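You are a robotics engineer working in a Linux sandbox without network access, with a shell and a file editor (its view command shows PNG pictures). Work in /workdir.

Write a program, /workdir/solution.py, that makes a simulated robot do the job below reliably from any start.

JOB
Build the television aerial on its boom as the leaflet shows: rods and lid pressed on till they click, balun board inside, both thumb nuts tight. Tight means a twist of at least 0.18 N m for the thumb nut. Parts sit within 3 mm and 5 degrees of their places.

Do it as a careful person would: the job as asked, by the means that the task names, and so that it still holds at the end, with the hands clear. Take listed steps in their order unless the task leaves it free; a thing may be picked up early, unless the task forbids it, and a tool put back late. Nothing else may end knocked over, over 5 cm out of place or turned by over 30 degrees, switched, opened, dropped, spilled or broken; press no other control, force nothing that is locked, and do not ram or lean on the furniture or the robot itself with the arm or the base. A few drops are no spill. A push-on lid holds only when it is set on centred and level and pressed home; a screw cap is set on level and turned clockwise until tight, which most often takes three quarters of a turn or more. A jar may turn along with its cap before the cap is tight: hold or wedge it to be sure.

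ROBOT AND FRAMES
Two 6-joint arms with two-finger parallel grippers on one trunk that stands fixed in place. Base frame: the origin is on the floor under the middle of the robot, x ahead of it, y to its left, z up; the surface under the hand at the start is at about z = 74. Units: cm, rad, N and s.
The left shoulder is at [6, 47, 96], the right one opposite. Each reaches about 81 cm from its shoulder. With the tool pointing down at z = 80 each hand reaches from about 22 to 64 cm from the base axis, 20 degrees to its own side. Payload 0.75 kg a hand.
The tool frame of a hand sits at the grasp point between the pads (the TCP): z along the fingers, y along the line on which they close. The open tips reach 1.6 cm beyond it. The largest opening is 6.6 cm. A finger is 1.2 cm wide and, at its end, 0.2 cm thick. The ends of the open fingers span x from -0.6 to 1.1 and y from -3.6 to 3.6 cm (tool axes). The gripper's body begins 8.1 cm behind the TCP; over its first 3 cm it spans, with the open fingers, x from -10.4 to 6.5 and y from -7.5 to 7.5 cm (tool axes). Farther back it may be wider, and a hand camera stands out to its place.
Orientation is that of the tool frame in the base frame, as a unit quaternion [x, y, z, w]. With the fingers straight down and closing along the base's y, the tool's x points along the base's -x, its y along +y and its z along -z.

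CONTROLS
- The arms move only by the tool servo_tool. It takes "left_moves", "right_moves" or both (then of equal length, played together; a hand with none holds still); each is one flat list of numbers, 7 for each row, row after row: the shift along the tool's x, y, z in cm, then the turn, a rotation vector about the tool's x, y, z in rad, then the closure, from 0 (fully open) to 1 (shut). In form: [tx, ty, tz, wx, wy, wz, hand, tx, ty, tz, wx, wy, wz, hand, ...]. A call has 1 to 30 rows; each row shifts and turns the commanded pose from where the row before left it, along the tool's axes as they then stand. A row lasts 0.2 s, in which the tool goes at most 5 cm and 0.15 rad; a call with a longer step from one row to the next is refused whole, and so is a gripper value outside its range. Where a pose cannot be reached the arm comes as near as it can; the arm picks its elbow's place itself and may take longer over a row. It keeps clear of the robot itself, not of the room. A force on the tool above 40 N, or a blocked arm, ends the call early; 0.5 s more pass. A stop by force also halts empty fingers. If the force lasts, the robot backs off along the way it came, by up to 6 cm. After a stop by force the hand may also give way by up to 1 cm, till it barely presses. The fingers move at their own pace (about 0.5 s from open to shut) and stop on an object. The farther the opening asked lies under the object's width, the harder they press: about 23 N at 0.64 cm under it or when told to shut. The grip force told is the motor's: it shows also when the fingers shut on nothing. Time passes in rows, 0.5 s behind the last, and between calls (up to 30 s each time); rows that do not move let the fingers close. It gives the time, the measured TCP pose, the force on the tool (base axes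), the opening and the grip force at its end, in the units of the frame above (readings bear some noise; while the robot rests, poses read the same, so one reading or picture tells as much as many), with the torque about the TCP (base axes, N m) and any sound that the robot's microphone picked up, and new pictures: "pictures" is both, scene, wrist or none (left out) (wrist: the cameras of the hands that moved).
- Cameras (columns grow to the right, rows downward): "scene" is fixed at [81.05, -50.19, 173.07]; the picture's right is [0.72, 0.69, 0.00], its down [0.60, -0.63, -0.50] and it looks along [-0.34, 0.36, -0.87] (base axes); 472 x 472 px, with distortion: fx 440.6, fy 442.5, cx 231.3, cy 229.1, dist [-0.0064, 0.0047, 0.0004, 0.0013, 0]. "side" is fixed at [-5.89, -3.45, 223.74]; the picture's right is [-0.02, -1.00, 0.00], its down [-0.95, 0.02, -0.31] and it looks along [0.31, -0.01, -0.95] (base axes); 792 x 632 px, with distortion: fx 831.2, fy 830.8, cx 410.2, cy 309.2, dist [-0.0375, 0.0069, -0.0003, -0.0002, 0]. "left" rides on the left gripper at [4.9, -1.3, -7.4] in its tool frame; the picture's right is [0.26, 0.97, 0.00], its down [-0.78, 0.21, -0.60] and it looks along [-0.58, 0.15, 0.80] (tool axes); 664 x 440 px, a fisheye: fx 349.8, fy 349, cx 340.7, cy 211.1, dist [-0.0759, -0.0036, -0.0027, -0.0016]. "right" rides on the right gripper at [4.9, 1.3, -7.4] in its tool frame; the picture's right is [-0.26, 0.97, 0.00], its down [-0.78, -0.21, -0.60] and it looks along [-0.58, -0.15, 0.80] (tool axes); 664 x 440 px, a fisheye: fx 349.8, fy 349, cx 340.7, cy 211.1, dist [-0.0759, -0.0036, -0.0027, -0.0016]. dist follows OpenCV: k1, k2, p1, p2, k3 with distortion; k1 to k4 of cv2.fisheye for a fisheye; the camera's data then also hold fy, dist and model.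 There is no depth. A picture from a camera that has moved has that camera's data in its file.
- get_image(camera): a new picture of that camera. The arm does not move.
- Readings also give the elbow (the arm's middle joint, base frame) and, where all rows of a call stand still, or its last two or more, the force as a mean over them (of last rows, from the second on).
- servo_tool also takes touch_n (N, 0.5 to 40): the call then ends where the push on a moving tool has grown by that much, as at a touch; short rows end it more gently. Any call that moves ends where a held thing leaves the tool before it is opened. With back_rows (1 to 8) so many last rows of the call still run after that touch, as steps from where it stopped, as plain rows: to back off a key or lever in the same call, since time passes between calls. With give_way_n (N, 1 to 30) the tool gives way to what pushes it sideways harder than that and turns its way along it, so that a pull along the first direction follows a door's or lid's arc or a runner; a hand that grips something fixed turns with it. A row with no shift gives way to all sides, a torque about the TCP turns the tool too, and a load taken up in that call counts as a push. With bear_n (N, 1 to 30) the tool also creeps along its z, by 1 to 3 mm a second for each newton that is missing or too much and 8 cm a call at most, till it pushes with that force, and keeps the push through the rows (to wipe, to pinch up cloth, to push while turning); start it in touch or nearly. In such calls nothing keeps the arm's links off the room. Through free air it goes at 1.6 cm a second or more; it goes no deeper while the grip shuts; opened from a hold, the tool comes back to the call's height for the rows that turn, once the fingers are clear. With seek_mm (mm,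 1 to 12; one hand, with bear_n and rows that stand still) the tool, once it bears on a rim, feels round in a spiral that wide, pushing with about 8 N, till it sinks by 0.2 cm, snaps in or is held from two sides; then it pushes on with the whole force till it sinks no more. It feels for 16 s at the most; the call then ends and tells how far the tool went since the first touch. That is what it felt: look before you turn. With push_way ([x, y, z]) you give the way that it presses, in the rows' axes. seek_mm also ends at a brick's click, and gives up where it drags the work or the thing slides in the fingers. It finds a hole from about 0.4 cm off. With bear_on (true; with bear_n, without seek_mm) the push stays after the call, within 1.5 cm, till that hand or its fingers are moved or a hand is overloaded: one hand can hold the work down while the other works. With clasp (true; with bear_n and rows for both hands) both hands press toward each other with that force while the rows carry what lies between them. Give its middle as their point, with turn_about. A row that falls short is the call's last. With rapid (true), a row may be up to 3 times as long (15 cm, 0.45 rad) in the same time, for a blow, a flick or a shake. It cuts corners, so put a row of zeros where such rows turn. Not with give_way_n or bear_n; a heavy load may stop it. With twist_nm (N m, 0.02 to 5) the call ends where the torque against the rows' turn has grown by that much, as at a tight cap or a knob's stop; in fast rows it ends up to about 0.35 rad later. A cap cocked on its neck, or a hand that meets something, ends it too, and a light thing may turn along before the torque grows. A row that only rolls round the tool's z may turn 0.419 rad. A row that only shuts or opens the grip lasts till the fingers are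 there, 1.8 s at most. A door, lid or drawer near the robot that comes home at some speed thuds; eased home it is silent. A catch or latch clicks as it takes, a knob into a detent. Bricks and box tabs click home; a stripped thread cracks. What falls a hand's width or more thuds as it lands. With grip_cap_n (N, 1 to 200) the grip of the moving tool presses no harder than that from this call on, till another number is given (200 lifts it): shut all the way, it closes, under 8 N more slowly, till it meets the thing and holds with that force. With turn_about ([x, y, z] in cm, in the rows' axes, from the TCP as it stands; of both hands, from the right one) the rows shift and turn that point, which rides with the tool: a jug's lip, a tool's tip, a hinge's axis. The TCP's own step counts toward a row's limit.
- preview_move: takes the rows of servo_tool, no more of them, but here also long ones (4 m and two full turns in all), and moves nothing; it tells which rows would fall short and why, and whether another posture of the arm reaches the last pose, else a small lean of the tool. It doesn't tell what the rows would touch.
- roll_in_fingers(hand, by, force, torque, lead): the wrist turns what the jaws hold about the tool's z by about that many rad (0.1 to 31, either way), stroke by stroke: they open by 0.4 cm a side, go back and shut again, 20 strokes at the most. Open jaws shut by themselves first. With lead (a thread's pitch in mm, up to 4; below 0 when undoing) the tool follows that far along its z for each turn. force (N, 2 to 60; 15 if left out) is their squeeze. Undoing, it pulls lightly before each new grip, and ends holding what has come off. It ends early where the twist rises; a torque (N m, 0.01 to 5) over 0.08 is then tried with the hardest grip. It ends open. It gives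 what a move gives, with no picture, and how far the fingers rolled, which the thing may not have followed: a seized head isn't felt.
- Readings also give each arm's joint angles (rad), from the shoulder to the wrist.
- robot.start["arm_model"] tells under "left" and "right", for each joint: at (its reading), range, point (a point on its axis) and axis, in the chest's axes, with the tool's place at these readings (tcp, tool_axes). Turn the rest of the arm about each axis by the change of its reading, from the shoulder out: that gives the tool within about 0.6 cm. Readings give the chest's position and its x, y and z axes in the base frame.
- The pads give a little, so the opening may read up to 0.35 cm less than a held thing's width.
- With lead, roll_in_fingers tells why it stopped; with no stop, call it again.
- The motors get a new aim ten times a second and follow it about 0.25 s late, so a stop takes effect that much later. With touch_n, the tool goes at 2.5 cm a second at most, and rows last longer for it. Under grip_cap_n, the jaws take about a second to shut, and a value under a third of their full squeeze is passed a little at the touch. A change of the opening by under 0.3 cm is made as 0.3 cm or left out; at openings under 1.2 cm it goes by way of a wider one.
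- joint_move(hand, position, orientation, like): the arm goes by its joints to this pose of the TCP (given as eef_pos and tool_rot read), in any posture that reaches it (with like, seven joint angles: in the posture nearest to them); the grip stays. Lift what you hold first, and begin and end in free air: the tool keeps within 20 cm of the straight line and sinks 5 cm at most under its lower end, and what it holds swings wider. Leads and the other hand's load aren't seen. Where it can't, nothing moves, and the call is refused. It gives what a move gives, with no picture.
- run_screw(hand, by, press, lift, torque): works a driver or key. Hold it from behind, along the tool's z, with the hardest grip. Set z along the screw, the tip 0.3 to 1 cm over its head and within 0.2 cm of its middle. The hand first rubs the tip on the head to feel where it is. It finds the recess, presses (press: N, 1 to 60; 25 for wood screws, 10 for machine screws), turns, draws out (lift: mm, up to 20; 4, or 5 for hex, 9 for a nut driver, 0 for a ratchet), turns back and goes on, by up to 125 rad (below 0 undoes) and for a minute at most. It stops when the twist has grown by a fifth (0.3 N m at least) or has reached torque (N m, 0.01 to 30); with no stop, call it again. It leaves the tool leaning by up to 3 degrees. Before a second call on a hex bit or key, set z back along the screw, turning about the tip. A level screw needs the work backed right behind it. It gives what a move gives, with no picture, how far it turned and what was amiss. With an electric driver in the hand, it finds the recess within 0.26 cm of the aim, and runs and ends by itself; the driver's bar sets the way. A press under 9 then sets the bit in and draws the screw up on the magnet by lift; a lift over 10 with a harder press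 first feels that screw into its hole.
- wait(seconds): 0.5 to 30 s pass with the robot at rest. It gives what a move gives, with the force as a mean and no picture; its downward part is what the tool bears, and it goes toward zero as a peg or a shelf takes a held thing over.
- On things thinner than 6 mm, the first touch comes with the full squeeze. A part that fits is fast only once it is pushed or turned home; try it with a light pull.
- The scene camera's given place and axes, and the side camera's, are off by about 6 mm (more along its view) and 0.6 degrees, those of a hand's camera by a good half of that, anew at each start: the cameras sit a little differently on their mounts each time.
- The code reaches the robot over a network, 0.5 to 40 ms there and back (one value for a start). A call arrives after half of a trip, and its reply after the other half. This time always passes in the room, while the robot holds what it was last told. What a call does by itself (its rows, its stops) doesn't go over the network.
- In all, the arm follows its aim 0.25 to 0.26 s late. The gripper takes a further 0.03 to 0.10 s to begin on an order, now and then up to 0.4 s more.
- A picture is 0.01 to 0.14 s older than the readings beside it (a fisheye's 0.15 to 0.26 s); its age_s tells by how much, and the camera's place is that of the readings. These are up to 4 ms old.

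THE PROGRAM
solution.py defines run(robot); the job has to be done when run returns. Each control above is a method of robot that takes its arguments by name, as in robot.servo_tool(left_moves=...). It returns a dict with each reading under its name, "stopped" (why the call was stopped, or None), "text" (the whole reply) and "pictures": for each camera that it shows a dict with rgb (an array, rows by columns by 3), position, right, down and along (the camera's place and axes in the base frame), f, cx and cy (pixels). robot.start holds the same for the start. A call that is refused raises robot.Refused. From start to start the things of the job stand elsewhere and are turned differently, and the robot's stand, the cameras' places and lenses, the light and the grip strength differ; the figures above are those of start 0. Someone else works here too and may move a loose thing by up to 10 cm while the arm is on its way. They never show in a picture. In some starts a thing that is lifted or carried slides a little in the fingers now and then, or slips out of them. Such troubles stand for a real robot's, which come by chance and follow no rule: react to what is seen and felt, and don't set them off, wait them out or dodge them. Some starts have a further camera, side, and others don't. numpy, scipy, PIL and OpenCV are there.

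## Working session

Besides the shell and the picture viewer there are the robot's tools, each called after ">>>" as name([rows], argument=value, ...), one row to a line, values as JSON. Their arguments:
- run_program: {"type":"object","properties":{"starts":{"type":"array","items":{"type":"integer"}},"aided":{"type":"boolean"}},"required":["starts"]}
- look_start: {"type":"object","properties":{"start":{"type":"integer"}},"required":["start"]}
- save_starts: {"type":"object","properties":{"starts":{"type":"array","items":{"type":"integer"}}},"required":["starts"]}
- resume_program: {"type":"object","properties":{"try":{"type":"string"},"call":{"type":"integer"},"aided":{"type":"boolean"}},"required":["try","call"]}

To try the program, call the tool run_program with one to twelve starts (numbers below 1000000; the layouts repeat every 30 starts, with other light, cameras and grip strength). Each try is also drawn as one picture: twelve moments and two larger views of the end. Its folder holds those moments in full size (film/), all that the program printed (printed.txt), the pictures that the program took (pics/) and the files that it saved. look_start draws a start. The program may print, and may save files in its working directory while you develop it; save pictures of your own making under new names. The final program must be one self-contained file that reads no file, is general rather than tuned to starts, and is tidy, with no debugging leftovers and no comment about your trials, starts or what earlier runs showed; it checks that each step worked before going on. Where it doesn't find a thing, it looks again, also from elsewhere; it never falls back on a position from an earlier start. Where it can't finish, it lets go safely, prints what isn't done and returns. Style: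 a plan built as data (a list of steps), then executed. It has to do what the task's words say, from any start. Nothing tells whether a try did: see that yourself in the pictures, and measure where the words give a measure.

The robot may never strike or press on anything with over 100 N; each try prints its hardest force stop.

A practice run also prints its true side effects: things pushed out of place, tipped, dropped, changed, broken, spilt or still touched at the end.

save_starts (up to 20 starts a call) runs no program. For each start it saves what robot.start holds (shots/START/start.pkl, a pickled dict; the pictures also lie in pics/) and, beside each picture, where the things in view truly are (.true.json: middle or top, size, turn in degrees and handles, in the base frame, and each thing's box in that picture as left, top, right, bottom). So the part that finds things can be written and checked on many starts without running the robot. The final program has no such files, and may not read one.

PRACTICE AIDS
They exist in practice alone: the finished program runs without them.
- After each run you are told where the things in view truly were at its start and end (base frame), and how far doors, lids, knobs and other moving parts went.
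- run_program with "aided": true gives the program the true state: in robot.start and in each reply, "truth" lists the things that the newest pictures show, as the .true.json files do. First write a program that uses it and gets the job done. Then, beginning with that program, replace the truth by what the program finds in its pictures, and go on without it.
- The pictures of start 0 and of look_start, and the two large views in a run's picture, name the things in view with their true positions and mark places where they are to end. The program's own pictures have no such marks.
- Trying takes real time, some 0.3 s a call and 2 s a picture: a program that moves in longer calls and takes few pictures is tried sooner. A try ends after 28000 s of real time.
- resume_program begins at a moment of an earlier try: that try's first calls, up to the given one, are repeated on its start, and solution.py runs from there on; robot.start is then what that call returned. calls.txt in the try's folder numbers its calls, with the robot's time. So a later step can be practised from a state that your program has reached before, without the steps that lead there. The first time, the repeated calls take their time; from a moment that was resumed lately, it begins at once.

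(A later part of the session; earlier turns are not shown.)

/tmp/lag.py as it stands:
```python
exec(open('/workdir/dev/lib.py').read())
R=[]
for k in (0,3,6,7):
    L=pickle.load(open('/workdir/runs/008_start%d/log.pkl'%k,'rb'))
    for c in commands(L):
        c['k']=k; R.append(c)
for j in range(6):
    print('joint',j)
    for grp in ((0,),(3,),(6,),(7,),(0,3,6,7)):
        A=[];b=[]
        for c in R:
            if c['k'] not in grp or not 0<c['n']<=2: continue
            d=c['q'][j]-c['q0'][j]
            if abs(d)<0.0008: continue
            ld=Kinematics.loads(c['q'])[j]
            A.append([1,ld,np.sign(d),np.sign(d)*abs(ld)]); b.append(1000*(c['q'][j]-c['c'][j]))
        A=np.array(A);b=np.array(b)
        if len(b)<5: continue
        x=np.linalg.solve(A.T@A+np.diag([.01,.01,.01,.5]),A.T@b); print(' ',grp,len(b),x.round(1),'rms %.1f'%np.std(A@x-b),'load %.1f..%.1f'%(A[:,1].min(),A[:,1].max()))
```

```bash
cd /workdir && cat src/h_spot.py src/i_bench.py
```

```text
# -------------------------------------------------------------- finding things

CELL = 0.4
WORK_AREA = np.array([[-56.0, -23], [56, 29]])
Find = namedtuple('Find', 'T support edges fill')


def merit(find):
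    return find.support + find.fill


def convincing(find):
    return find.support > 0.42 and find.fill > 0.5 and merit(find) > 1.1 and find.edges > 15


def find_board(view):
    """The board's pose from a fixed camera, as a blue rectangle with table around it, and how well it fits."""
    gain = (2 * view.suits[COLOURS.index('blue')].astype(np.float32) - 1) * view.clear
    u, v = np.meshgrid(np.arange(-85, 85, 0.5), np.arange(-50, 50, 0.5))
    inner, outer = (tuple(int(n) for n in size / 0.5 + 1) for size in (BOARD_SIZE, BOARD_SIZE + 8))
    best = None, -np.inf
    for yaw in np.arange(-120, -59, 1.5) * DEG:
        plane = shifted(turn(Z, yaw), [48, 0, BOARD_TOP])
        points = carry(inv(view.camera) @ plane, np.column_stack([u.ravel(), v.ravel(), 0 * u.ravel()]))
        flat = sample(gain, view.pixels(points)).reshape(u.shape)
        score = 2 * cv2.boxFilter(flat, -1, inner, normalize=False) - cv2.boxFilter(flat, -1, outer, normalize=False)
        at = np.unravel_index(score.argmax(), score.shape)
        if score[at] / np.prod(outer) > best[1]:
            best = plane @ pose([u[at], v[at], 0]), score[at] / np.prod(outer)
    return best


def find_leaflet(view, board):
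    """The pose of the leaflet behind the board, as a leaning sheet that is whiter than its surroundings, and how well it fits."""
    tone = cv2.GaussianBlur(np.log(view.rgb[:, :, 2].astype(np.float32) + 10), (0, 0), 0.8) / 0.15
    corners = np.array([s * LEAFLET_WIDTH / 2 * X + up * LEAFLET_SLOPE for s, up in ((-1, 0), (1, 0), (1, 1), (-1, 1))])
    outline = np.linspace(corners, np.roll(corners, 1, 0), 14)[1:-1].reshape(-1, 3)

    def best_of(trials):
        poses = board @ shifted(turn(Z, trials[:, 2] * DEG), trials * [1, 1, 0] - BOARD_THICK * Z)
        score = view.contrast(tone, inv(view.camera) @ poses, outline, 0.98 * outline + 0.01 * LEAFLET_SLOPE, 1.5)
        return trials[score.argmax()], poses[score.argmax()], score.max()

    rough = [best_of(np.array(list(itertools.product(np.arange(-20, 20, 0.7), np.arange(18, 30, 0.5), [yaw]))))[0]
             for yaw in np.arange(-15, 16, 1.5)]
    nudges = np.array(list(itertools.product([0, -0.3, 0.3], [0, -0.2, 0.2], [0, -0.6, 0.6])))
    return best_of(np.concatenate([trial + nudges for trial in rough]))[1:]


def find_camera_seat(views, mount, doubt):
    """A hand camera's pose in the tool's frame, from the open fingers, which stay dark in all of its views."""
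    rgb = np.sort([view.rgb for view in views], axis=0)[-2]
    tone = -cv2.GaussianBlur(np.log(rgb.mean(2, dtype=np.float32) + 10), (0, 0), 1.5) / 0.6
    blades, roots = Shape(finger_blades(OPENING)), Shape(finger_roots(OPENING))
    index, rim = blades.outline(mount[:3, 3])
    index = index[rim & (blades.edge[index, 2] > -2.5)]
    outline, within = blades.edge[index], blades.edge[index] - 0.05 * (blades.side1 + blades.side2)[index]
    camera, tool = Belief(mount, doubt), Belief(np.eye(4))
    for step in (0.08, 0.02):
        seats = camera.T @ pose(step * np.array(list(itertools.product(range(-10, 11), repeat=3))) * [1, 1, 1.8])
        camera.T = seats[views[0].contrast(tone, inv(seats), outline, within, 3).argmax()]
    fit([Sight(v, camera, blades, tool) for v in views], (5, 4, 3), [Sight(v, camera, roots, tool) for v in views])
    return camera


def covers(view, things):
    return [Sight(view, Belief(view.camera), shape, Belief(T)) for shape, T in things]


def colour_fit(sights, others):
    """How well the pixels that the shape would fill suit its colours, each colour counting alike, and its share in sight."""
    (suited, seen), whole = np.zeros((2, len(COLOURS))), 1e-9
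    for sight in sights:
        T, shape, view = relative(sight), sight.shape, sight.view
        p, eye = carry(T, shape.face), inv(T)[:3, 3]
        size = shape.area * np.maximum(-(p * (shape.normal @ T[:3, :3].T)).sum(1), 0) / norm(p) ** 3
        size[size > 0] *= ~shape.hides(eye, (shape.face + 0.03 * shape.normal)[size > 0])
        shown, whole = size * in_sight(sight, p, others), whole + size.sum()
        np.add.at(suited, shape.face_colour, shown * view.suits[(shape.face_colour, *view.index(view.pixels(p)))])
        np.add.at(seen, shape.face_colour, shown)
    weight = 1 / (seen + 0.15 * seen.sum() + 1e-9)
    return weight @ suited / (weight @ seen + 1e-9), seen.sum() / whole


def appraise(sights, others, support, edges):
    return Find(sights[0].body.T, support @ edges / max(edges.sum(), 1e-6), edges.sum(), colour_fit(sights, others)[0])


def settled(kind, T):
    """The pose (board's frame) to which a part that is put at T tips over the board's edge."""
    shape, tilts = kind.shape, np.array([(x, y, 0) for x in (0, -1, 1) for y in (0, -1, 1)]) * 2.5 * DEG
    for _ in range(14):
        middle = carry(T, shape.middle)
        poses = shifted(pose(R=rot(tilts)) @ shifted(T, -middle), middle)
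        p = carry(poses, shape.cloud)
        lifts = (ground(p) - p[..., 2]).max(1)
        best = (lifts + 0.1 * norm(tilts)).argmin()
        T = raised(poses[best], lifts[best])
        if best == 0:
            break
    return T


def refine(kind, T, views, board, known, level=True, jolt=None):
    """Fits a part that lies about at T to the nearest of the views; a jolt (in shares of the doubt) sets where it begins."""
    corners = carry(inv(board) @ T, kind.shape.corners)
    level = level and np.ptp(ground(corners[corners[:, 2] < corners[:, 2].min() + 1.1])) == 0
    A = adjoint(inv(T) @ pose(carry(T, kind.shape.centre)))
    body = Belief(T, A @ (spread([0.4, 0.4, 0.12], [1, 1, 5]) if level else spread(0.4, [8, 8, 5])) @ A.T)
    views = [v for v in views if v.usable(v.pixels(carry(inv(v.camera) @ T, kind.shape.face[::7]))).mean() > 0.25]
    views = sorted(views, key=lambda v: norm(v.camera[:3, 3] - T[:3, 3]))[:4]
    if not views:
        return Find(T, 0, 0, 0)
    sights = [Sight(v, Belief(v.camera), kind.shape, body) for v in views]
    others = [cover for v in views for cover in covers(v, known)]
    scale = views[0].focal[0] / norm(views[0].camera[:3, 3] - T[:3, 3])
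    if jolt is not None:
        body.T = T @ exp6(np.linalg.cholesky(body.covariance) @ jolt)
    elif not level or scale > 18:
        search(sights, body, count=60, most=100, worth=0.3 * scale ** 2)
    return appraise(sights, others, *fit(sights, (10, 6, 4, 3) if scale > 18 else (6, 4, 3), others))


def best_fit(kind, starts, views, board, known):
    """The best of the fits from these poses, after the most promising ones have had a second go."""
    finds = sorted((refine(kind, T, views, board, known) for T in starts), key=merit)
    return max(finds + [refine(kind, find.T, views, board, known) for find in finds[-2:] if merit(find) > 0.8], key=merit)


class Scan:
    """Tries a part at every place of a patch of the work area, by its colours in the views."""

    def __init__(self, views, board, patch):
        self.views, self.board, self.pixels = views, board, {}
        x, y = np.meshgrid(*(np.arange(a, b, CELL) for a, b in patch.T), indexing='ij')
        self.grid = np.stack([x, y, ground(np.stack([x, y], -1))], -1)

    def layer(self, colour, level, masks):
        """How well the places at this height suit the colour, from -1 to 1; near views count more."""
        if level not in self.pixels:
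            seen = [carry(inv(v.camera) @ self.board, self.grid.reshape(-1, 3) + level * CELL * Z) for v in self.views]
            self.pixels[level] = [(np.ravel_multi_index(v.index(v.pixels(p)), v.clear.shape).astype(np.int32),
                                   np.minimum(35 / norm(p), 2).astype(np.float32)) for v, p in zip(self.views, seen)]
        gain, total = 0, 0.25
        for view, mask, (index, near) in zip(self.views, masks, self.pixels[level]):
            weight = near * mask.take(index)
            gain, total = gain + weight * (2 * view.suits[colour].take(index).astype(np.float32) - 1), total + weight
        return (gain / total).reshape(self.grid.shape[:2])

    def candidates(self, kind, known, places, each):
        """For each of the likeliest places, the likeliest poses there."""
        masks = [v.clear & ~v.covered(known, 1) for v in self.views]
        pad, (n, m) = int(2 * kind.shape.radius / CELL), self.grid.shape[:2]
        layer = functools.cache(lambda colour, level: np.pad(self.layer(colour, level, masks), pad))
        scores, poses = [], []
        for rest, (core, colours) in zip(kind.rests, kind.cores):
            for T in kind.attitudes(rest, 7.5 if kind.shape.radius > 5 else 15):
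                cells = np.round(carry(T, core) / CELL).astype(int) + [pad, pad, 0]
                scores.append(sum(layer(c, k)[i:i + n, j:j + m] for (i, j, k), c in zip(cells.tolist(), colours)) / len(core))
                poses.append(T)
        scores, poses = np.array(scores), np.array(poses)
        best = scores.max(0)
        for _ in range(places):
            at = np.unravel_index(best.argmax(), best.shape)
            least, near = max(best[at] - 0.3, -0.2), norm(self.grid[..., :2] - self.grid[at][:2]) < 2.8
            if best[at] < least:
                return
            best[near], local, group = -1, scores[:, near], []
            top = local.max(1)
            while len(group) < each and top.max() >= least:
                k = top.argmax()
                group.append(self.board @ settled(kind, shifted(poses[k], self.grid[near][local[k].argmax()])))
                top[gap(poses, poses[k])[1] < 25 * DEG] = -1
            yield group

    def parts(self, kind, number, known, spare=3):
        """Up to so many parts of this kind that the views show beyond doubt, besides the known things; and unsure finds."""
        finds = [best_fit(kind, group, self.views, self.board, known) for group in self.candidates(kind, known, number + spare, 8)]
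        sure, unsure = [], []
        for find in sorted(finds, key=merit, reverse=True):
            if not any(overlap(kind.shape, find.T, *thing) for thing in known + [(kind.shape, t.T) for t in sure]):
                (sure if convincing(find) else unsure).append(find)
        return sure[:number], [find for find in unsure if merit(find) > 0.8]


def overlap(shape, T, other, P):
    """Whether a fair share of one shape lies inside the other."""
    return (other.depths(carry(inv(P) @ T, shape.face)).min(1) < 0.15).mean() > 0.2


# ------------------------------------------------------- what is on the bench

DOWN = turn(Y, np.pi)
# Views for the first survey: the spot looked at (toward the arm's own side, away from the robot), heading, distance.
SURVEY = [(12, -7, 0, 36), (36, -7, 60, 34), (36, 8, 150, 34), (12, 8, -60, 34), (22, 0, -120, 30), (4, 0, 100, 30)]


class Setback(Exception):
    """A step did not work out, and may be tried anew."""


class Part:
    def __init__(self, kind, T):
        self.kind, self.T = kind, T
        self.fitted = self.doubted = self.vetted = False


@functools.cache
def looking_attitudes():
    leans = [0 * X] + [rot(toward * DEG * Z) @ X * lean * DEG for lean in (15, 30, 45) for toward in range(0, 360, 30)]
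    return np.concatenate([pose(R=rot(lean)) @ turn(Z, np.arange(0, 360, 30) * DEG) @ DOWN for lean in leans])


class Bench:
    """Keeps track of the board, the boom and the parts, and of the arms' errors, by pictures."""

    def __init__(self, picture):
        view = View(picture)
        self.board, blueness = find_board(view)
        leaflet, contrast = find_leaflet(view, self.board)
        self.certainty = min(blueness / 0.2, contrast / 0.55)
        self.fixtures, self.parts = [(BOOM, self.board), (LEAFLET, leaflet)], []
        self.sky = Space(raised(self.board, 12.5), [(LEAFLET, raised(leaflet, 8))])

    def things(self, *but):
        return self.fixtures + [(p.kind.shape, p.T) for p in self.parts if p not in but]

    def space(self, *but, more=()):
        return Space(self.board, self.things(*but) + list(more))

    def loose(self, kind=None):
        return [p for p in self.parts if kind in (None, p.kind) and not p.fitted]

    def vantage(self, arm, target, heading, distance):
        """A tool pose, high above everything, from which the hand's camera looks down on the target."""
        eye, attitudes = arm.mount[:3, 3], looking_attitudes()
        gaze = unit(5.4 * Z - eye)
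        wanted = rot(-arm.sign * heading * DEG * Z) @ ((target - arm.shoulder) * [1, 1, 0])
        cost = angle(attitudes[:, :3, :3] @ gaze, -Z) + 0.7 * angle(-attitudes[:, :3, 0] * [1, 1, 0], wanted)
        tools = shifted(attitudes, target - carry(attitudes, eye + distance * gaze))[cost.argsort()]
        return next((T for T in tools[np.isfinite(strain(arm, tools))] if self.sky.clearance(hand_solid(OPENING), T) > 1.4), None)

    @staticmethod
    def picture(arm):
        view = View(arm.stand_still(pictures='wrist')['pictures'][arm.side])
        view.q, view.opening = arm.q, arm.width
        return view

    @staticmethod
    def mask_fingers(arm, view):
        view.clear &= ~view.silhouette(finger_blades(view.opening) + finger_roots(view.opening), inv(arm.seat), 4)

    def register(self, arm, view, others=(), seed=0):
        """Finds the camera's true pose from the board and the boom, and learns the arm's errors from it."""
        slope = arm.camera_slope(view.q)
        expected = slope @ arm.doubt @ slope.T
        camera, board = Belief(arm.camera_at(view.q), expected), Belief(self.board)
        blur = view.focal[0] * np.sqrt(np.trace(expected[3:, 3:]) + np.trace(expected[:3, :3]) / 30 ** 2)
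        boom = Sight(view, camera, BOOM, board)
        if blur > 10:
            search([Sight(view, camera, BORDER, board), boom], camera, most=400, worth=300, seed=seed)
        hidden = [Sight(view, camera, shape, Belief(T)) for shape, T in others]
        support, edges = fit([Sight(view, camera, BOARD, board), boom], (12, 8, 5, 3), hidden)
        arm.learn(slope, expected, log6(inv(camera.prior) @ camera.T), camera.covariance)
        view.camera = camera.T
        return (2 * support - 1) @ edges

    def calibrate(self, arm, views):
        """Finds the camera's seat from the open fingers, then the errors that best explain all the views."""
        camera = find_camera_seat(views, arm.mount, arm.doubt[SEAT, SEAT])
        arm.error[SEAT], arm.doubt[SEAT, SEAT] = log6(inv(arm.mount) @ camera.T), camera.covariance + spread(0.02, 0.05)
        for view in views:
            self.mask_fingers(arm, view)
        before, outcomes = (arm.error, arm.doubt), []

        def go_through(order, seed):
            score = 0
            for view in order:
                arm.forget(100)
                score += self.register(arm, view, seed=seed)
            return score

        for seed in range(2 * len(views)):
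            arm.error, arm.doubt = before
            order = views[seed // 2:] + views[:seed // 2]
            outcomes.append((go_through(order[::-1] if seed % 2 else order, seed), arm.error, arm.doubt))
        _, arm.error, doubt = max(outcomes, key=lambda outcome: outcome[0])
        arm.doubt = doubt + 0.01 * before[1]
        score = go_through(views, 0)
        for view in views:
            view.discount(self.board)
        return score

    def look(self, arm, view=None, held=None):
        """Places a picture of this hand's camera, and notes which parts are no longer where they lay."""
        view = view or self.picture(arm)
        self.mask_fingers(arm, view)
        self.register(arm, view, self.things()[1:])
        view.discount(self.board)
        sights = covers(view, self.things())
        for part, sight in zip(self.parts, sights[len(self.fixtures):]):
            if not part.fitted and part is not held and norm(view.camera[:3, 3] - part.T[:3, 3]) < 35:
                fill, share = colour_fit([sight], sights)
                part.doubted |= share > 0.6 and fill < 0.22
        return view

    def sightings(self, views, spots):
        """In how many of the views each spot (board's frame) shows well."""
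        count = np.zeros(len(spots))
        for view in views:
            p = carry(inv(view.camera) @ self.board, spots)
            count += (view.clear & ~view.covered(self.things()))[view.index(view.pixels(p))] * ramp(norm(p), 50, 35)
        return count

    def take_stock(self, views, missing, patch=WORK_AREA):
        """Adds those of the missing parts (kind: number) that the views show; gives the places of unsure finds."""
        scan, hints = Scan(views, self.board, patch), []
        for kind, number in missing.items():
            sure, unsure = scan.parts(kind, number, self.things())
            self.parts += [Part(kind, find.T) for find in sure]
            hints += [find.T[:3, 3] for find in unsure[:2 * (number - len(sure))]]
        return hints

    def place_exactly(self, part, view):
        """Corrects a lying part's pose from a close view; False where the part is not there."""
        kind, known, at = part.kind, self.things(part), carry(inv(self.board), part.T[:3, 3])[:2]

        def attempt(T, **options):
            find = refine(kind, T, [view], self.board, known, **options)
            return find._replace(T=kind.twin(find.T, part.T))

        def likelihood(find):
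            far, turned = gap(part.T @ pose(kind.shape.centre), find.T @ pose(kind.shape.centre))
            return merit(find) - 0.05 * min(far, 2) - 0.12 * min(turned, 1)

        group = next(Scan([view], self.board, at + [[-2], [2]]).candidates(kind, known, 1, 5), [])
        best = max((attempt(T) for T in [part.T] + group), key=likelihood)
        for k, jolt in enumerate(0.7 * np.random.default_rng(0).normal(size=(40, 6))):
            if merit(best) > 1.85 - 0.02 * k and k > 3:
                break
            level = k % 4 < 2
            rival = attempt(attempt(part.T if k % 2 else best.T, level=level, jolt=jolt).T, level=level, jolt=np.zeros(6))
            if likelihood(rival) > likelihood(best) + (0.005 if level else 0.05):
                best = rival
        part.T, part.doubted = (best.T, False) if convincing(best) else (part.T, True)
        return not part.doubted

    def find_on_seat(self, part, view, seat):
        """How the part truly sits, where it has just been let go."""
        A = adjoint(pose(part.kind.shape.centre))
        sights = [Sight(view, Belief(view.camera), part.kind.shape, Belief(seat, A @ spread(0.2, 2.5) @ A.T))]
        others = covers(view, self.things(part))
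        return appraise(sights, others, *fit(sights, (8, 5, 4, 3), others, faith=0.1))

    def find_hold(self, arm, view, kind, hold):
        """The pose in the tool's frame of a part that was held at hold and may have slid; None where it is not seen."""
        view.camera = arm.camera_at(view.q)
        view.discount(self.board)
        camera, pinch = Belief(arm.seat), pose(FINGERTIP - 0.4 * Z)
        A = adjoint(inv(hold) @ pinch)
        fingers = [Sight(view, camera, Solid(finger_blades(view.opening) + finger_roots(view.opening)), Belief(np.eye(4)))]

        def attempt(T, slack, reaches):
            body = Belief(T, A @ spread([0.1 * slack, 0.04, 0.1 * slack], [0.8, 1.5 * slack, 0.8]) @ A.T)
            sights = [Sight(view, camera, kind.shape, body)]
            return appraise(sights, fingers, *fit(sights, reaches, fingers, faith=0.1))

        def likelihood(find):
            far, turned = gap(inv(hold) @ pinch, inv(find.T) @ pinch)
            return find.support + 0.5 * find.fill - 0.1 * far - 0.25 * turned

        slides = pose(np.array(list(itertools.product(np.arange(-0.9, 1, 0.3), [0], np.arange(-0.9, 1, 0.3)))))
        starts = [hold]
        for pivot in np.array([0, -7, 7, -16, 16, -28, 28, -42, 42]) * DEG:
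            poses = pinch @ slides @ turn(Y, pivot) @ inv(pinch) @ hold
            starts += list(poses[colour_score(Sight(view, camera, kind.shape, Belief(poses))).argsort()[-2:]])
        rough = sorted((attempt(T, 3, (12, 7, 4)) for T in starts), key=likelihood)[-3:]
        moved = max((attempt(attempt(find.T, 3, (8, 5)).T, 2, (4, 3)) for find in rough), key=likelihood)
        kept = attempt(hold, 1.2, (5, 4, 3))
        best = moved if likelihood(moved) > likelihood(kept) + 0.03 else kept
        return best if convincing(best) else None
```

```bash
cd /workdir && cat src/d_view.py src/e_fit.py; cat dev/harness.py dev/main.py
```

```text
# ------------------------------------------------------------------ pictures


def sample(image, uv):
    """The image's values at these (fractional) pixels."""
    flat = np.asarray(uv, np.float32).reshape(-1, 2)
    padded = np.zeros((-(-max(len(flat), 1) // 256) * 256, 2), np.float32)
    padded[:len(flat)] = flat
    values = cv2.remap(image, padded.reshape(-1, 256, 2), None, cv2.INTER_LINEAR, borderMode=cv2.BORDER_REPLICATE)
    return values.reshape(len(padded), -1)[:len(flat)].reshape(np.shape(uv)[:-1] + image.shape[2:])


def camera_pose(picture):
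    return frame(picture['position'], picture['down'], picture['along'])


def colour_maps(rgb):
    """How well each pixel suits each of the colours, from 0 to 1: for sure, and if it is washed out or tinted."""
    hsv = cv2.cvtColor(cv2.GaussianBlur(rgb, (0, 0), 0.7).astype(np.float32) / 255, cv2.COLOR_RGB2HSV)
    h, s, v = hsv.transpose(2, 0, 1)

    def hue(middle, full, none):
        return ramp(np.abs((h - middle + 180) % 360 - 180), none, full)

    blue = hue(213, 15, 30) * ramp(s, 0.13, 0.26)
    table = hue(40, 12, 22) * ramp(s, 0.06, 0.14) * ramp(s, 0.55, 0.45)
    dull = ramp(s, 0.32, 0.2) * (1 - blue)
    white = ramp(v, 0.72, 0.85) * dull * (1 - table * ramp(v, 0.97, 0.9))
    plain = np.maximum(dull * (1 - table), white)
    golden = ramp(h - 16 * ramp(v, 0.35, 0.9) - 7 * ramp(s, 0.6, 0.3), 21, 27)
    green = hue(145, 25, 45) * ramp(s, 0.1, 0.25)
    yellow = hue(50, 25, 40) * golden * ramp(s + 0.25 * ramp(h, 50, 58) * ramp(v, 0.7, 0.85), 0.42, 0.54)
    none = 0 * h
    maps = dict(blue=(blue, none), unblue=(1 - blue, none), hole=(ramp(v, 0.8, 0.5), none),
                orange=(hue(26, 15, 20) * (1 - golden) * ramp(s + 0.2 * ramp(v, 0.9, 1), 0.38, 0.52),
                        hue(32, 16, 24) * ramp(s, 0.1, 0.18) * ramp(v, 0.7, 0.85)),
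                red=(hue(0, 7, 12) * ramp(s + 0.15 * ramp(v, 0.7, 0.95), 0.35, 0.55), none),
                yellow=(yellow, np.maximum(hue(70, 26, 36) * ramp(v, 0.5, 0.65), white)),
                green=(green, none),
                metal=(plain * ramp(v, 0.1, 0.25), dull * ramp(v, 0.1, 0.25)), grey=(plain, dull),
                black=(ramp(v, 0.5, 0.3) * np.maximum(ramp(s, 0.4, 0.25), ramp(v, 0.12, 0.06)), none),
                tin=(np.maximum(np.maximum(plain, 0.7 * green), 0.5 - 0.3 * blue), dull))
    return np.array([maps[name] for name in COLOURS], np.float16).swapaxes(0, 1)


class View:
    """A picture with its lens, its camera's pose, its usable pixels and how well each pixel suits each colour."""

    def __init__(self, picture):
        self.camera = camera_pose(picture)
        self.focal = np.array([picture['f'], picture.get('fy', picture['f'])], float)
        self.centre = np.array([picture['cx'], picture['cy']], float)
        self.dist = np.array(picture.get('dist', np.zeros(5)), float)
        self.fisheye = picture.get('model') == 'fisheye'
        self.rgb = np.asarray(picture['rgb'])
        tone = cv2.GaussianBlur(np.log(self.rgb.astype(np.float32) + 25), (0, 0), 0.6)
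        self.tone = 2.0 * tone - 1.2 * tone.mean(2, keepdims=True)
        self.sure, self.washed = colour_maps(self.rgb)
        self.suits = self.sure
        self.clear = np.zeros(self.rgb.shape[:2], bool)
        self.clear[4:-4, 4:-4] = True
        if self.fisheye:
            v, u = np.indices(self.clear.shape)
            self.clear &= np.hypot(u - self.centre[0], v - self.centre[1]) < 0.92 * self.focal[0]

    def pixels(self, p):
        """Where points given in the camera's frame fall."""
        k, r = self.dist, np.hypot(p[..., 0], p[..., 1]) + 1e-9
        if self.fisheye:
            t = np.minimum(np.arctan2(r, p[..., 2]), 1.4)
            bent = t * (1 + np.polyval(np.r_[k[::-1], 0], t * t))
        else:
            t = np.minimum(r / np.maximum(p[..., 2], 1e-3), 1.5)
            bent = t * (1 + k[0] * t ** 2 + k[1] * t ** 4)
        return p[..., :2] * (bent / r)[..., None] * self.focal + self.centre

    def pixel_jacobian(self, p):
        here = self.pixels(p)
        return np.stack([(self.pixels(p + 1e-3 * axis) - here) / 1e-3 for axis in np.eye(3)], axis=-1)

    def rays(self, uv):
        K = np.array([[self.focal[0], 0, self.centre[0]], [0, self.focal[1], self.centre[1]], [0, 0, 1]])
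        undistort = cv2.fisheye.undistortPoints if self.fisheye else cv2.undistortPoints
        flat = undistort(np.asarray(uv, float).reshape(-1, 1, 2), K, self.dist)[:, 0]
        return unit(np.column_stack([flat, np.ones(len(flat))]))

    def index(self, uv):
        h, w = self.clear.shape
        return np.clip(uv[..., 1] + 0.5, 0, h - 1).astype(int), np.clip(uv[..., 0] + 0.5, 0, w - 1).astype(int)

    def usable(self, uv):
        return self.clear[self.index(uv)]

    def silhouette(self, pieces, T, margin=0):
        """The pixels that the pieces, at T in the camera's frame, cover."""
        mask = np.zeros(self.clear.shape, np.uint8)
        for piece in pieces:
            a, b = piece.corners[np.array(np.triu_indices(len(piece.corners), 1))]
            steps = int(np.clip(norm(a - b).max() / 1.5, 1, 30)) if len(piece.corners) < 20 else 0
            p = carry(T, np.linspace(a, b, steps + 1).reshape(-1, 3) if steps else piece.corners)
            p = p[p[:, 2] > 0.25 * norm(p)]
            if len(p) > 2:
                cv2.fillConvexPoly(mask, cv2.convexHull(self.pixels(p).round().astype(np.int32)), 1)
        return cv2.dilate(mask, np.ones((2 * margin + 1,) * 2, np.uint8)) > 0

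    def covered(self, things, margin=0):
        """The pixels that the things (shape, pose) cover."""
        return np.any([self.silhouette(shape.pieces, inv(self.camera) @ T, margin) for shape, T in things], axis=0)

    def contrast(self, tone, T, outline, within, step):
        """How much higher the tone is a step (pixels) inside an outline than outside it; T lies in the camera's frame."""
        uv = self.pixels(carry(T, outline))
        inward = step * unit(self.pixels(carry(T, within)) - uv)
        return (np.clip(sample(tone, uv + inward) - sample(tone, uv - inward), -0.3, 1) * self.usable(uv)).mean(-1)

    def discount(self, board):
        """Washed-out and plain colours tell much on the blue board, but nothing where the table has them too."""
        (h, w), T = self.clear.shape, inv(board) @ self.camera
        rays = self.rays(np.stack(np.meshgrid(np.arange(0, w, 4), np.arange(0, h, 4)), -1)) @ T[:3, :3].T
        hit = T[:2, 3] - rays[:, :2] * T[2, 3] / np.minimum(rays[:, 2:], -1e-3)
        off = cv2.resize((np.abs(hit) > BOARD_SIZE / 2).any(1).reshape(-(-h // 4), -1).astype(np.uint8), (w, h)) > 0
        self.suits = np.maximum(self.sure, self.washed * np.where(off, 0.5, 0.9).astype(np.float16))
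        for name, wide in (('metal', 3.2), ('black', 3.2), ('grey', 3.2), ('tin', 4.0), ('green', 5.5)):
            suits, kernel = self.suits[COLOURS.index(name)], np.ones((int(wide * self.focal[0] / T[2, 3]) | 1,) * 2, np.uint8)
            suits -= suits * off * cv2.morphologyEx(cv2.blur(suits.astype(np.float32), (5, 5)), cv2.MORPH_OPEN, kernel) / 2

    def edges_across(self, uv, normal, reach, colour, rim, most=4):
        """The likeliest edges on a short line across each point: their offsets and strengths."""
        steps = np.arange(-reach - 3, reach + 4)
        line = uv[:, None] + steps[:, None] * normal[:, None]
        side = 1.5 * (normal[:, ::-1] * [1, -1])[:, None]
        left, middle, right = (sample(self.tone, line + s * side) for s in (-1, 0, 1))
        tone = (left + middle + right) / 3
        across = np.linalg.norm(tone[:, 2:] - tone[:, :-2], axis=2)
        slant = np.linalg.norm(left - right, axis=2)[:, 1:-1]
        a, b, c = across[:, 1:-3], across[:, 2:-2], across[:, 3:-1]
        strength = ramp(b, 0.03, 0.25) ** 0.7 * ramp(slant[:, 2:-2] / (b + 1e-6), 1.2, 0.5) * ((b > a) & (b >= c))
        offset = steps[3:-3] + np.clip(0.5 * (a - c) / np.minimum(a - 2 * b + c, -1e-6), -0.5, 0.5)
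        rows, columns = self.index(line)
        suits = self.suits[colour[:, None], rows, columns]
        inside, outside = suits[:, 1:-5], suits[:, 5:-1]
        vivid = np.isin(colour, [COLOURS.index(name) for name in ('orange', 'red', 'green')])[:, None]
        strength *= (0.15 + 0.85 * inside) * np.where(rim[:, None], 1 - (0.5 + 0.25 * vivid) * outside, 0.5)
        strength *= self.clear[rows, columns][:, 3:-3]
        best = np.argsort(-strength, axis=1)[:, :most]
        return np.take_along_axis(offset, best, 1), np.take_along_axis(strength, best, 1)


# ------------------------------------------------- fitting shapes to pictures

ROUNDING = 0.03  # how far a real, rounded edge may lie from its model


class Belief:
    """A pose that pictures may correct, unless it comes without a covariance."""

    def __init__(self, T, covariance=None):
        self.T, self.prior, self.covariance = T, T, covariance
        self.info = None if covariance is None else np.linalg.inv(covariance)


Sight = namedtuple('Sight', 'view camera shape body')


def relative(sight):
    return inv(sight.camera.T) @ sight.body.T


def colour_score(sight, most=250):
    """How many pixels that the shape would fill have its colours, less those that have not."""
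    shape, view, T = sight.shape, sight.view, relative(sight)
    every = -(-len(shape.face) // most)
    p = carry(T, shape.face[::every])
    facing = np.maximum(-(p * (shape.normal[::every] @ np.swapaxes(T[..., :3, :3], -1, -2))).sum(-1), 0)
    pixels = every * shape.area[::every] * facing / norm(p) ** 3 * view.focal[0] ** 2
    rows, columns = view.index(view.pixels(p))
    gain = 2 * view.suits[shape.face_colour[::every], rows, columns].astype(np.float32) - 1
    return (pixels * gain * view.clear[rows, columns]).sum(-1)


def search(sights, belief, scales=(1, 0.6, 0.35, 0.2), count=250, most=250, worth=30, seed=0):
    """Moves the belief, within its doubt, to where the shapes' colours suit the pictures best."""
    root, random = np.linalg.cholesky(belief.covariance), np.random.default_rng(seed)
    best = np.linalg.solve(root, log6(inv(belief.prior) @ belief.T))
    for scale in scales:
        trials = np.vstack([best, best + scale * random.normal(size=(count, 6))])
        belief.T = belief.prior @ exp6(trials @ root.T)
        score = sum(colour_score(sight, most) for sight in sights) - 0.5 * worth * (trials ** 2).sum(1)
        best = trials[score.argmax()]
    belief.T = belief.prior @ exp6(root @ best)
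    return score.max()


def in_sight(sight, points, others):
    """Which points (camera frame) are in the picture and behind neither fingers nor other things."""
    clear = sight.view.usable(sight.view.pixels(points))
    for other in others:
        if other.view is sight.view and other is not sight and clear.any():
            back = inv(relative(other))
            eye, p = back[:3, 3], carry(back, points)
            along = p - eye
            t = np.clip((along @ (other.shape.centre - eye)) / (along * along).sum(1), 0, 1)
            near = clear & (np.linalg.norm(eye + t[:, None] * along - other.shape.centre, axis=1) < other.shape.radius)
            if near.any():
                clear[near] = ~other.shape.hides(eye, p[near] - 0.15 * unit(along[near]), 0.03)
    return clear


def edge_points(sight, others):
    """The shape's visible edge points: camera frame place, pixel, outward normal in the picture."""
    shape, view, T = sight.shape, sight.view, relative(sight)
    index, rim = shape.outline(inv(T)[:3, 3])
    p = carry(T, shape.edge[index])
    keep = in_sight(sight, p, others)
    index, rim, p = index[keep], rim[keep], p[keep]
    uv, J = view.pixels(p), view.pixel_jacobian(p)
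    along = np.einsum('nij,nj->ni', J, shape.tangent[index] @ T[:3, :3].T)
    out = np.einsum('nij,nj->ni', J, (shape.side1[index] + shape.side2[index]) @ T[:3, :3].T)
    normal = unit(along[:, ::-1] * [1, -1])
    normal *= np.where((normal * out).sum(1) < 0, -1, 1)[:, None]
    weight = np.clip(np.linalg.norm(along, axis=1) * shape.spacing[index] / 6, 0, 1.5)
    return index, rim, p, uv, normal, np.einsum('ni,nij->nj', normal, J), weight


def fit(sights, reaches=(8, 4, 3), covers=(), faith=0.25):
    """Moves the beliefs till the shapes' edges lie on edges of the pictures.

    Gives each sight's share of supported edge points and their number, and leaves on each belief the
    covariance that remains."""
    free = []
    for belief in [b for s in sights for b in (s.camera, s.body)]:
        if belief.info is not None and not any(belief is b for b in free):
            free.append(belief)
    slot = {id(b): slice(6 * k, 6 * k + 6) for k, b in enumerate(free)}
    size, everything = 6 * len(free), list(sights) + list(covers)
    for reach in reaches:
        points = []
        for k, sight in enumerate(sights):
            index, rim, p, uv, normal, slope, weight = edge_points(sight, everything)
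            J = np.zeros((len(p), size))
            if id(sight.camera) in slot:
                J[:, slot[id(sight.camera)]] = -np.hstack([slope, np.cross(p, slope)])
            if id(sight.body) in slot:
                local = slope @ relative(sight)[:3, :3]
                J[:, slot[id(sight.body)]] = np.hstack([local, np.cross(sight.shape.edge[index], local)])
            offset, strength = sight.view.edges_across(uv, normal, reach, sight.shape.edge_colour[index], rim)
            points.append((J, offset, strength, weight, np.full(len(p), k), ROUNDING * sight.view.focal[0] / norm(p)))
        J, offset, strength, weight, owner, slop = map(np.concatenate, zip(*points))
        prior, pull = np.zeros((size, size)), np.zeros(size)
        for b in free:
            prior[slot[id(b)], slot[id(b)]] = b.info
            pull[slot[id(b)]] = b.info @ log6(inv(b.T) @ b.prior)
        step = np.zeros(size)
        for sigma in np.hypot(np.geomspace(0.6 * reach, max(0.65, 0.15 * reach), 8)[:, None], slop):
            share = strength * np.exp(-0.5 * ((offset - (J @ step)[:, None]) / sigma[:, None]) ** 2)
            share /= share.sum(1, keepdims=True) + 0.08
            trust = weight * faith / np.maximum(sigma, 1.0) ** 2
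            H = J.T @ (J * (trust * share.sum(1))[:, None]) + prior
            step = np.linalg.solve(H, J.T @ (trust * (share * offset).sum(1)) + pull)
        for b in free:
            b.T = b.T @ exp6(step[slot[id(b)]])
    covariance = np.linalg.inv(H)
    for b in free:
        b.covariance = covariance[slot[id(b)], slot[id(b)]]
    hit = (strength * (np.abs(offset - (J @ step)[:, None]) < 1 + slop[:, None])).max(1) > 0.15
    total = np.bincount(owner, weight, len(sights))
    return np.bincount(owner, weight * hit, len(sights)) / np.maximum(total, 1e-6), total



# ---- development harness
import pickle, time, io, os, traceback
np.set_printoptions(suppress=True, linewidth=200, precision=2)
class Rec:
    """robot proxy that logs every call"""
    def __init__(s, robot):
        s._r = robot; s.start = robot.start; s.Refused = robot.Refused; s.log = [dict(call='start', args={}, r=robot.start, notes=[])]; s.offset = 0; s.states = {}; s.limit = 2600
    def __getattr__(s, name):
        f = getattr(s._r, name)
        def g(**kw):
            if s.log[-1]['r'].get('t', 0) > s.limit: raise SystemExit('time cap')
            t = time.time(); r = f(**kw); s.log.append(dict(call=name, args=kw, r=r, notes=[], real=time.time() - t)); return r
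        return g
    @property
    def n(s): return s.offset + len(s.log) - 1
    def note(s, **kw): s.log[-1]['notes'].append(kw)
    def say(s, *a): s.note(say=' '.join(str(x) for x in a))
    def save(s):
        L = []
        for e in s.log:
            r = dict(e['r']); 
            if r.get('pictures'): r['pictures'] = {k: dict(p, rgb=cv2.imencode('.png', p['rgb'])[1]) for k, p in r['pictures'].items()}
            L.append(dict(e, r=r))
        pickle.dump(L, open('log.pkl', 'wb')); pickle.dump(s.states, open('states.pkl', 'wb'))
        with open('trace.txt', 'w') as f:
            for i, e in enumerate(s.log):
                r = e['r']
                if r.get('stopped'): f.write('%d %.0f STOP %s\n' % (i + s.offset, r.get('t', 0), r['stopped']))
                for k in r:
                    if 'sound' in k or 'hear' in k: f.write('%d %.0f SOUND %s %s\n' % (i + s.offset, r.get('t', 0), k, r[k]))
                for n in e['notes']:
                    if 'say' in n: f.write('%d %.0f %s\n' % (i + s.offset, r.get('t', 0), n['say']))
REC = None
KIND = {k.name: k for k in KINDS}
def snapshot(b):
    return pickle.loads(pickle.dumps(dict(arms=[{k: v for k, v in a.__dict__.items() if k not in ('robot', 'reply')} for a in b.arms], board=b.bench.board, leaflet=b.bench.fixtures[1][1],
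        parts=[dict(p.__dict__, kind=p.kind.name) for p in b.bench.parts], active=b.active and b.arms.index(b.active),
        held=b.held and b.bench.parts.index(b.held), hold=b.hold, taken_at=b.taken_at)))
def make_bench(board, leaflet=None):
    b = Bench.__new__(Bench); leaflet = board @ pose([0, 22, -.8]) if leaflet is None else leaflet
    b.board, b.parts, b.certainty, b.fixtures, b.sky = board, [], 1, [(BOOM, board), (LEAFLET, leaflet)], Space(raised(board, 12.5), [(LEAFLET, raised(leaflet, 8))])
    return b
def restore(robot, s):
    b = Builder.__new__(Builder); b.robot, b.plan, b.shunned = robot, PLAN, []
    b.wanted = {kind: sum(len(step.seats) for step in PLAN if step.kind is kind) for kind in KINDS}
    b.arms = []
    for d in s['arms']:
        a = Arm.__new__(Arm); a.__dict__.update(pickle.loads(pickle.dumps(d))); a.robot, a.reply = robot, getattr(robot, 'start', None); b.arms.append(a)
    b.bench = make_bench(s['board'], s.get('leaflet'))
    for d in s['parts']:
        p = Part(KIND[d['kind']], d['T']); p.__dict__.update(dict(d, kind=p.kind)); b.bench.parts.append(p)
    b.active = None if s['active'] is None else b.arms[s['active']]
    b.held = None if s['held'] is None else b.bench.parts[s['held']]; b.hold = s['hold']; b.taken_at = s.get('taken_at')
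    return b
def hook(cls, name, before=None, after=None):
    static = isinstance(cls.__dict__[name], staticmethod); f = getattr(cls, name)
    def g(*a, **kw):
        c = before(*a, **kw) if before and REC else None
        r = f(*a, **kw)
        if after and REC: after(r, c, *a, **kw)
        return r
    setattr(cls, name, staticmethod(g) if static else g)
def mm(d): return '[%s|%s]' % (' '.join('%.1f' % (10 * x) for x in d[:3]), ' '.join('%.1f' % (x / DEG) for x in d[3:]))
def lean(T): return int(angle(T[:3, 2], -Z) / DEG)
def keep(b, **kw): REC.states[REC.n] = dict(snapshot(b), **kw)
def _pick(b, part, hop): REC.say('PICK', part.kind.name, hop.arm.side, 'at', part.T[:2, 3].round(), 'lean', lean(part.T @ hop.grasp.T), lean(hop.target @ hop.grasp.T), 'w', hop.grasp.width, 'to', hop.target[:3, 3].round())
def _reg(r, c, bench, arm, view, others=(), seed=0):
    if others: REC.note(view=arm.side, camera=view.camera, things=[(p.kind.name, p.T) for p in bench.parts], board=bench.board, leaflet=bench.fixtures[1][1], seat=arm.seat, q=view.q); d = log6(inv(c) @ view.camera); (norm(d[:3]) > .3 or norm(d[3:]) > .6 * DEG) and REC.say('  reg', int(r), mm(d))
def _exact(r, c, bench, part, view):
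    f = refine(part.kind, part.T, [view], bench.board, bench.things(part)); REC.note(part=(part.kind.name, part.T)); REC.say('  exact', r, mm(log6(inv(c) @ part.T)), 'sup %.2f fill %.2f n %d' % (f.support, f.fill, f.edges))
def _hold(r, c, bench, arm, view, kind, hold):
    REC.note(hold=(kind.name, hold if r is None else r.T), hold0=hold); REC.say('  hold', None if r is None else mm(log6(inv(pose(FINGERTIP)) @ r.T @ inv(hold) @ pose(FINGERTIP))) + ' sup %.2f fill %.2f n %d' % (r.support, r.fill, r.edges), 'w', arm.width)
def _settle(r, c, arm, T, *a, **k): REC.note(settle=(REC.n - c, log6(inv(T) @ arm.tool)))
hook(Builder, 'pick', _pick); hook(Builder, 'advance', lambda b, step: keep(b, at='advance'))
hook(Builder, 'check_hold', lambda b, arm: keep(b, at='hold'))
hook(Bench, 'register', lambda bench, arm, view, *a, **k: arm.camera_at(view.q), _reg)
hook(Bench, 'place_exactly', lambda bench, part, view: part.T, _exact); hook(Bench, 'find_hold', None, _hold)
hook(Arm, 'settle', lambda *a, **k: REC.n, _settle)
hook(Bench, 'take_stock', None, lambda r, c, bench, *a, **k: REC.say('stock', len(bench.parts)))
hook(Bench, 'calibrate', None, lambda r, c, bench, arm, views: REC.say('calibrated', arm.side, int(r), len(views), arm.error[:3], arm.error[ZEROS] / DEG))
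_print = print
def print(*a):
    REC.say(*a) if REC else _print(*a)
def harness(robot, main, resume=None):
    global REC
    REC = Rec(robot)
    try:
        if resume:
            REC.offset = resume[1]; main(restore(REC, pickle.load(open('/workdir/runs/%s/states.pkl' % resume[0], 'rb'))[resume[1]]))
        else: main(REC)
    except BaseException: REC.say(traceback.format_exc()); _print(traceback.format_exc()[-600:])
    finally: REC.save()
_run = run
def run(robot): harness(robot, _run)
```

```bash
cd /workdir && cat dev/dry.py dev/dr.sh dev/lib.py dev/sub.py; cat dev/lag.py; free -m
```

```text
# dry run: kinematic robot, true layout, perfect perception
__name__='x'; exec(open('/workdir/dev/plantest.py').read())
class Robot:
    class Refused(Exception): pass
    def __init__(s,k):
        s.start=loadstart(k); s.r=dict(s.start); s.K={h:Kinematics(s.start,h) for h in('left','right')}; s.T={h:s.K[h].read_pose(s.start) for h in s.K}; s.t=0; s.w={h:6.6 for h in s.K}
    def rep(s):
        r=dict(s.r,t=s.t,heard='snap',**{h+'_mean force':[0,0,0] for h in s.T})
        for h in s.T:
            q=s.K[h].inverse(s.T[h]); q=q+SAG*s.K[h].loads(q); T=s.K[h].forward(q); r[h+'_width']=s.w[h]
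            r[h+'_eef_pos']=T[:3,3].tolist(); r[h+'_tool_rot']=Rotation.from_matrix(T[:3,:3]).as_quat().tolist(); r[h+'_joint angles']=np.insert(q,2,0).tolist()
        return r
    def servo_tool(s,**kw):
        for h in s.T:
            if h+'_moves' in kw:
                R=np.reshape(kw[h+'_moves'],(-1,7)); assert 0<len(R)<=30 and np.isfinite(R).all(); s.t+=0.2*len(R)+0.5
                for r in R: assert np.linalg.norm(r[:3])<=5 and (np.linalg.norm(r[3:6])<=0.15 or norm(r[:5])==0) and 0<=r[6]<=1,r; s.T[h]=s.T[h]@exp6(r[:6])
                s.w[h]=max(6.6*(1-r[6]),W[0] if r[6]==1 else 0)
        s.n=getattr(s,'n',0)+(abs(R[:,5].sum()) if 'twist_nm' in kw else 0); r=s.rep()
        if s.n>40: s.n=0; r['stopped']='twist'
        for h in s.T: r[h+'_wrist_torque']=[0,0,.4 if len(R)==1 else .07]
        return r
    def joint_move(s,hand,position,orientation,like=None): s.T[hand]=pose(position,Rotation.from_quat(orientation).as_matrix()); s.t+=.7; return s.rep()
    def roll_in_fingers(s,**kw): return s.rep()
    def get_image(s,camera): return dict(pictures={camera:s.start['pictures'][camera]})
refine=lambda kind,T,*a,**k:Find(T,1,1,1); H=[]; FRICTION=FRICTION*0; W=[0]
hook(Builder,'pick'); _p=Builder.pick
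def pick(b,part,hop): H.append(part.kind.name[0]+hop.arm.side[0].upper()+'%d%d'%(lean(part.T@hop.grasp.T)/10+.5,lean(hop.target@hop.grasp.T)/10+.5)+('m' if hop.grasp.width<1 else '')+('s%d'%round(hop.grasp.skew/DEG) if hop.grasp.skew else '')+('*' if hop.target[2,3]>78 else '')); W[0]=hop.grasp.width; _p(b,part,hop)
Builder.pick=pick
_mr=Builder.make_room
def mr(b,step): pickle.dump(snapshot(b),open('/tmp/stuck%d.pkl'%k,'wb')); H.append('ROOM'); return _mr(b,step)
Builder.make_room=mr
Bench.calibrate=lambda *a:0; Bench.picture=staticmethod(lambda arm:arm.stand_still()); Bench.look=lambda s,arm,view=None,held=None:view or arm.stand_still(); Bench.sightings=lambda s,v,spots:0*spots[:,0]; Bench.place_exactly=lambda *a:True; Bench.find_hold=staticmethod(lambda arm,view,kind,hold:Find(hold,1,1,1)); Bench.find_on_seat=lambda s,part,view,seat:Find(seat,1,100,1)
GONE=[]; _cd=Builder.clear_doubts
def cd(b): GONE.extend(p for p in b.bench.parts if p.doubted); _cd(b)
Builder.clear_doubts=cd
_fb,_fl=find_board,find_leaflet
for k in map(int,sys.argv[1:]):
    B,P=layout(k); B0=_fb(View(loadstart(k)['pictures']['scene']))[0]; find_board=lambda v:(B,1); find_leaflet=lambda v,b:(B@inv(B0)@_fl(v,B0)[0],1)
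    def stock(s,*a): s.parts=s.parts+GONE[:] if s.parts else [Part(p[0],p[1]) for p in P]; [setattr(p,'doubted',False) for p in GONE]; GONE.clear(); return []
    Bench.take_stock=stock; r=Robot(k); t=time.time(); out=[]; print=lambda *a:out.append(' '.join(map(str,a))) if isinstance(a[0],str) and a[0] not in('seen','above','down','below','press','FITTED','at','rolled','felt','stroke stop','twists','sweep') else 0
    run(r); _print(k,'sim %.0f cpu %.0f'%(r.t,time.time()-t),len(H),' '.join(H),[o[:90] for o in out[:3]+out[3:][-1:]],flush=True); H.clear()
export OMP_NUM_THREADS=1; cd /workdir; echo "$@" | tr ' ' '\n' | xargs -P 2 -n 1 python3 dev/dry.py 2>&1 | sort -n
import sys,glob,json; sys.path.append('/workdir')
for _f in sorted(glob.glob(__import__('os').environ.get('SRC','/workdir/src')+'/*.py'))+['/workdir/dev/harness.py']: exec(compile(open(_f).read(),_f,'exec'))
from mont import mont
def loadlog(run):
    L=pickle.load(open((glob.glob('/workdir/runs/%s/log.pkl'%run) or glob.glob('/workdir/runs/%s*/log.pkl'%run))[0],'rb'))
    for e in L:
        for p in (e['r'].get('pictures') or {}).values():
            if p['rgb'].ndim<3: p['rgb']=cv2.imdecode(p['rgb'],1)
    return L
def loadstart(k): return pickle.load(open('/workdir/shots/%d/start.pkl'%k,'rb'))
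def truth(k):
    T={}
    for c in('scene','side','left','right'):
        for t in json.load(open('/workdir/shots/%d/pics/000_%s.true.json'%(k%30,c)))['things']: T[json.dumps({a:b for a,b in t.items() if 'box' not in a},sort_keys=True)]=t
    return list(T.values())
def big(rgb,s=2,g=0.75): return cv2.resize((255*(rgb[:,:,::-1]/255.)**g).astype(np.uint8),None,fx=s,fy=s,interpolation=cv2.INTER_CUBIC)
def dots(im,uv,s,col=(0,255,0),r=6):
    for u in (np.asarray(uv)+0.5)*s-0.5:
        if np.abs(u).max()<5000: cv2.circle(im,(int(round(u[0]*8)),int(round(u[1]*8))),r,col,-1,cv2.LINE_AA,3)
    return im
def commands(L):
    """per entry: side, q before, q after, command before, command after, rows"""
    K={s:Kinematics(L[0]['r'],s) for s in('left','right')}; C={s:K[s].read_pose(L[0]['r']) for s in K}; Q={s:K[s].inverse(C[s]) for s in K}; out=[]
    for i,e in enumerate(L):
        for s in K:
            c0=K[s].inverse(C[s]); n=0
            if e['call']=='joint_move' and e['args']['hand']==s: C[s]=pose(e['args']['position'],Rotation.from_quat(e['args']['orientation']).as_matrix()); n=-1
            elif s+'_moves' in e['args']:
                for r in np.reshape(e['args'][s+'_moves'],(-1,7)): C[s]=C[s]@exp6(r[:6]); n+=1
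            if n:
                q=K[s].inverse(K[s].read_pose(e['r'])); out.append(dict(i=i,side=s,q0=Q[s],q=q,c0=c0,c=K[s].inverse(C[s]),n=n,F=e['r'][s+'_ft_force'],M=e['r'][s+'_wrist_torque'],K=K[s])); Q[s]=q
    return out
def logviews(L):
    out=[]
    for p,e in zip(L,L[1:]):
        for n in e['notes']:
            if 'view' in n:
                s=n['view']; v=View(e['r']['pictures'][s]); v.side=s; v.width=p['r'][s+'_width']; v.reply=p['r']; v.wild=n.get('wild'); out.append(v)
    return out
def overlay(v,things,s=1.0,g=0.7,col=(0,255,0),im=None,camera=None):
    if im is None: im=big(v.rgb,s,g)
    cam=Belief(v.camera if camera is None else camera); S=[Sight(v,cam,sh,Belief(T)) for sh,T in things]
    for x in S: dots(im,edge_points(x,S)[3],s,col)
    return im
def shown(e,s=1.0,g=0.75,crop=None,things=True):
    """overlay of what the program believed in a logged picture"""
    N={}
    for n in e['notes']: N.update(n)
    side=N.get('view') or list(e['r']['pictures'])[0]; v=View(e['r']['pictures'][side]); im=big(v.rgb,s,g)
    if 'camera' in N and things:
        th=[(BOARD,N['board']),(BOOM,N['board'])]+[(KIND[k].shape,T) for k,T in N['things'] if not('hold' in N and norm(T[:3,3]-N['camera'][:3,3])<14 and k==N['hold'][0] and T[2,3]>76.3)]
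        overlay(v,th,s,im=im,camera=N['camera'])
        if 'part' in N: overlay(v,[(KIND[N['part'][0]].shape,N['part'][1])],s,col=(0,255,255),im=im,camera=N['camera'])
        if 'hold' in N: overlay(v,[(KIND[N['hold'][0]].shape,N['hold'][1])],s,col=(255,0,255),im=im,camera=N['seat'])
    if crop: im=im[int(crop[1]*s):int(crop[3]*s),int(crop[0]*s):int(crop[2]*s)]
    return im
def sub(f,*pairs):
    f='/workdir/'+(f if '/' in f else 'src/'+f); s=open(f).read()
    for a,b in zip(pairs[::2],pairs[1::2]):
        assert a in s,(f,a); s=s.replace(a,b)
    open(f,'w').write(s)
def between(f,a,b,new):
    f='/workdir/'+(f if '/' in f else 'src/'+f); s=open(f).read(); i=s.index(a); j=s.index(b,i) if b else len(s)
    open(f,'w').write(s[:i]+new+s[j:])

def edit(p,*pairs):
    p=__import__('glob').glob('/workdir/src/%s_*.py'%p)[0] if len(p)==1 else p
    s=open(p).read()
    for a,b in pairs:
        if isinstance(a,tuple):
            i=s.index(a[0]); j=s.index(a[1],i) if a[1] else len(s); s=s[:i]+b+s[j:]
        else:
            assert s.count(a)==1,(p,a,s.count(a)); s=s.replace(a,b)
    open(p,'w').write(s)
exec(open('/workdir/dev/lib.py').read())
L=loadlog(sys.argv[1]); C={c['i']:c for c in commands(L)}
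for i in [j for a in sys.argv[2:] for j in range(*map(int,a.split('-')))]:
    if i in C:
        c=C[i]; K=c['K']; sag=SAG*K.loads(c['q']); f=lambda v:' '.join('%5.1f'%(1e3*x) for x in v[:5])
        s=[mm(n['settle'][1]) if 'settle' in n else n['say'][:30] for n in L[i]['notes'] if 'say' in n or 'settle' in n]
        _print(i,c['n'],'dc',f(c['c']-c['c0']),'| dq',f(c['q']-c['q0']),'| lag',f(c['q']-c['c']-sag),s)
               total        used        free      shared  buff/cache   available
Mem:            3984         332        3274          13         601        3652
Swap:              0           0           0
```

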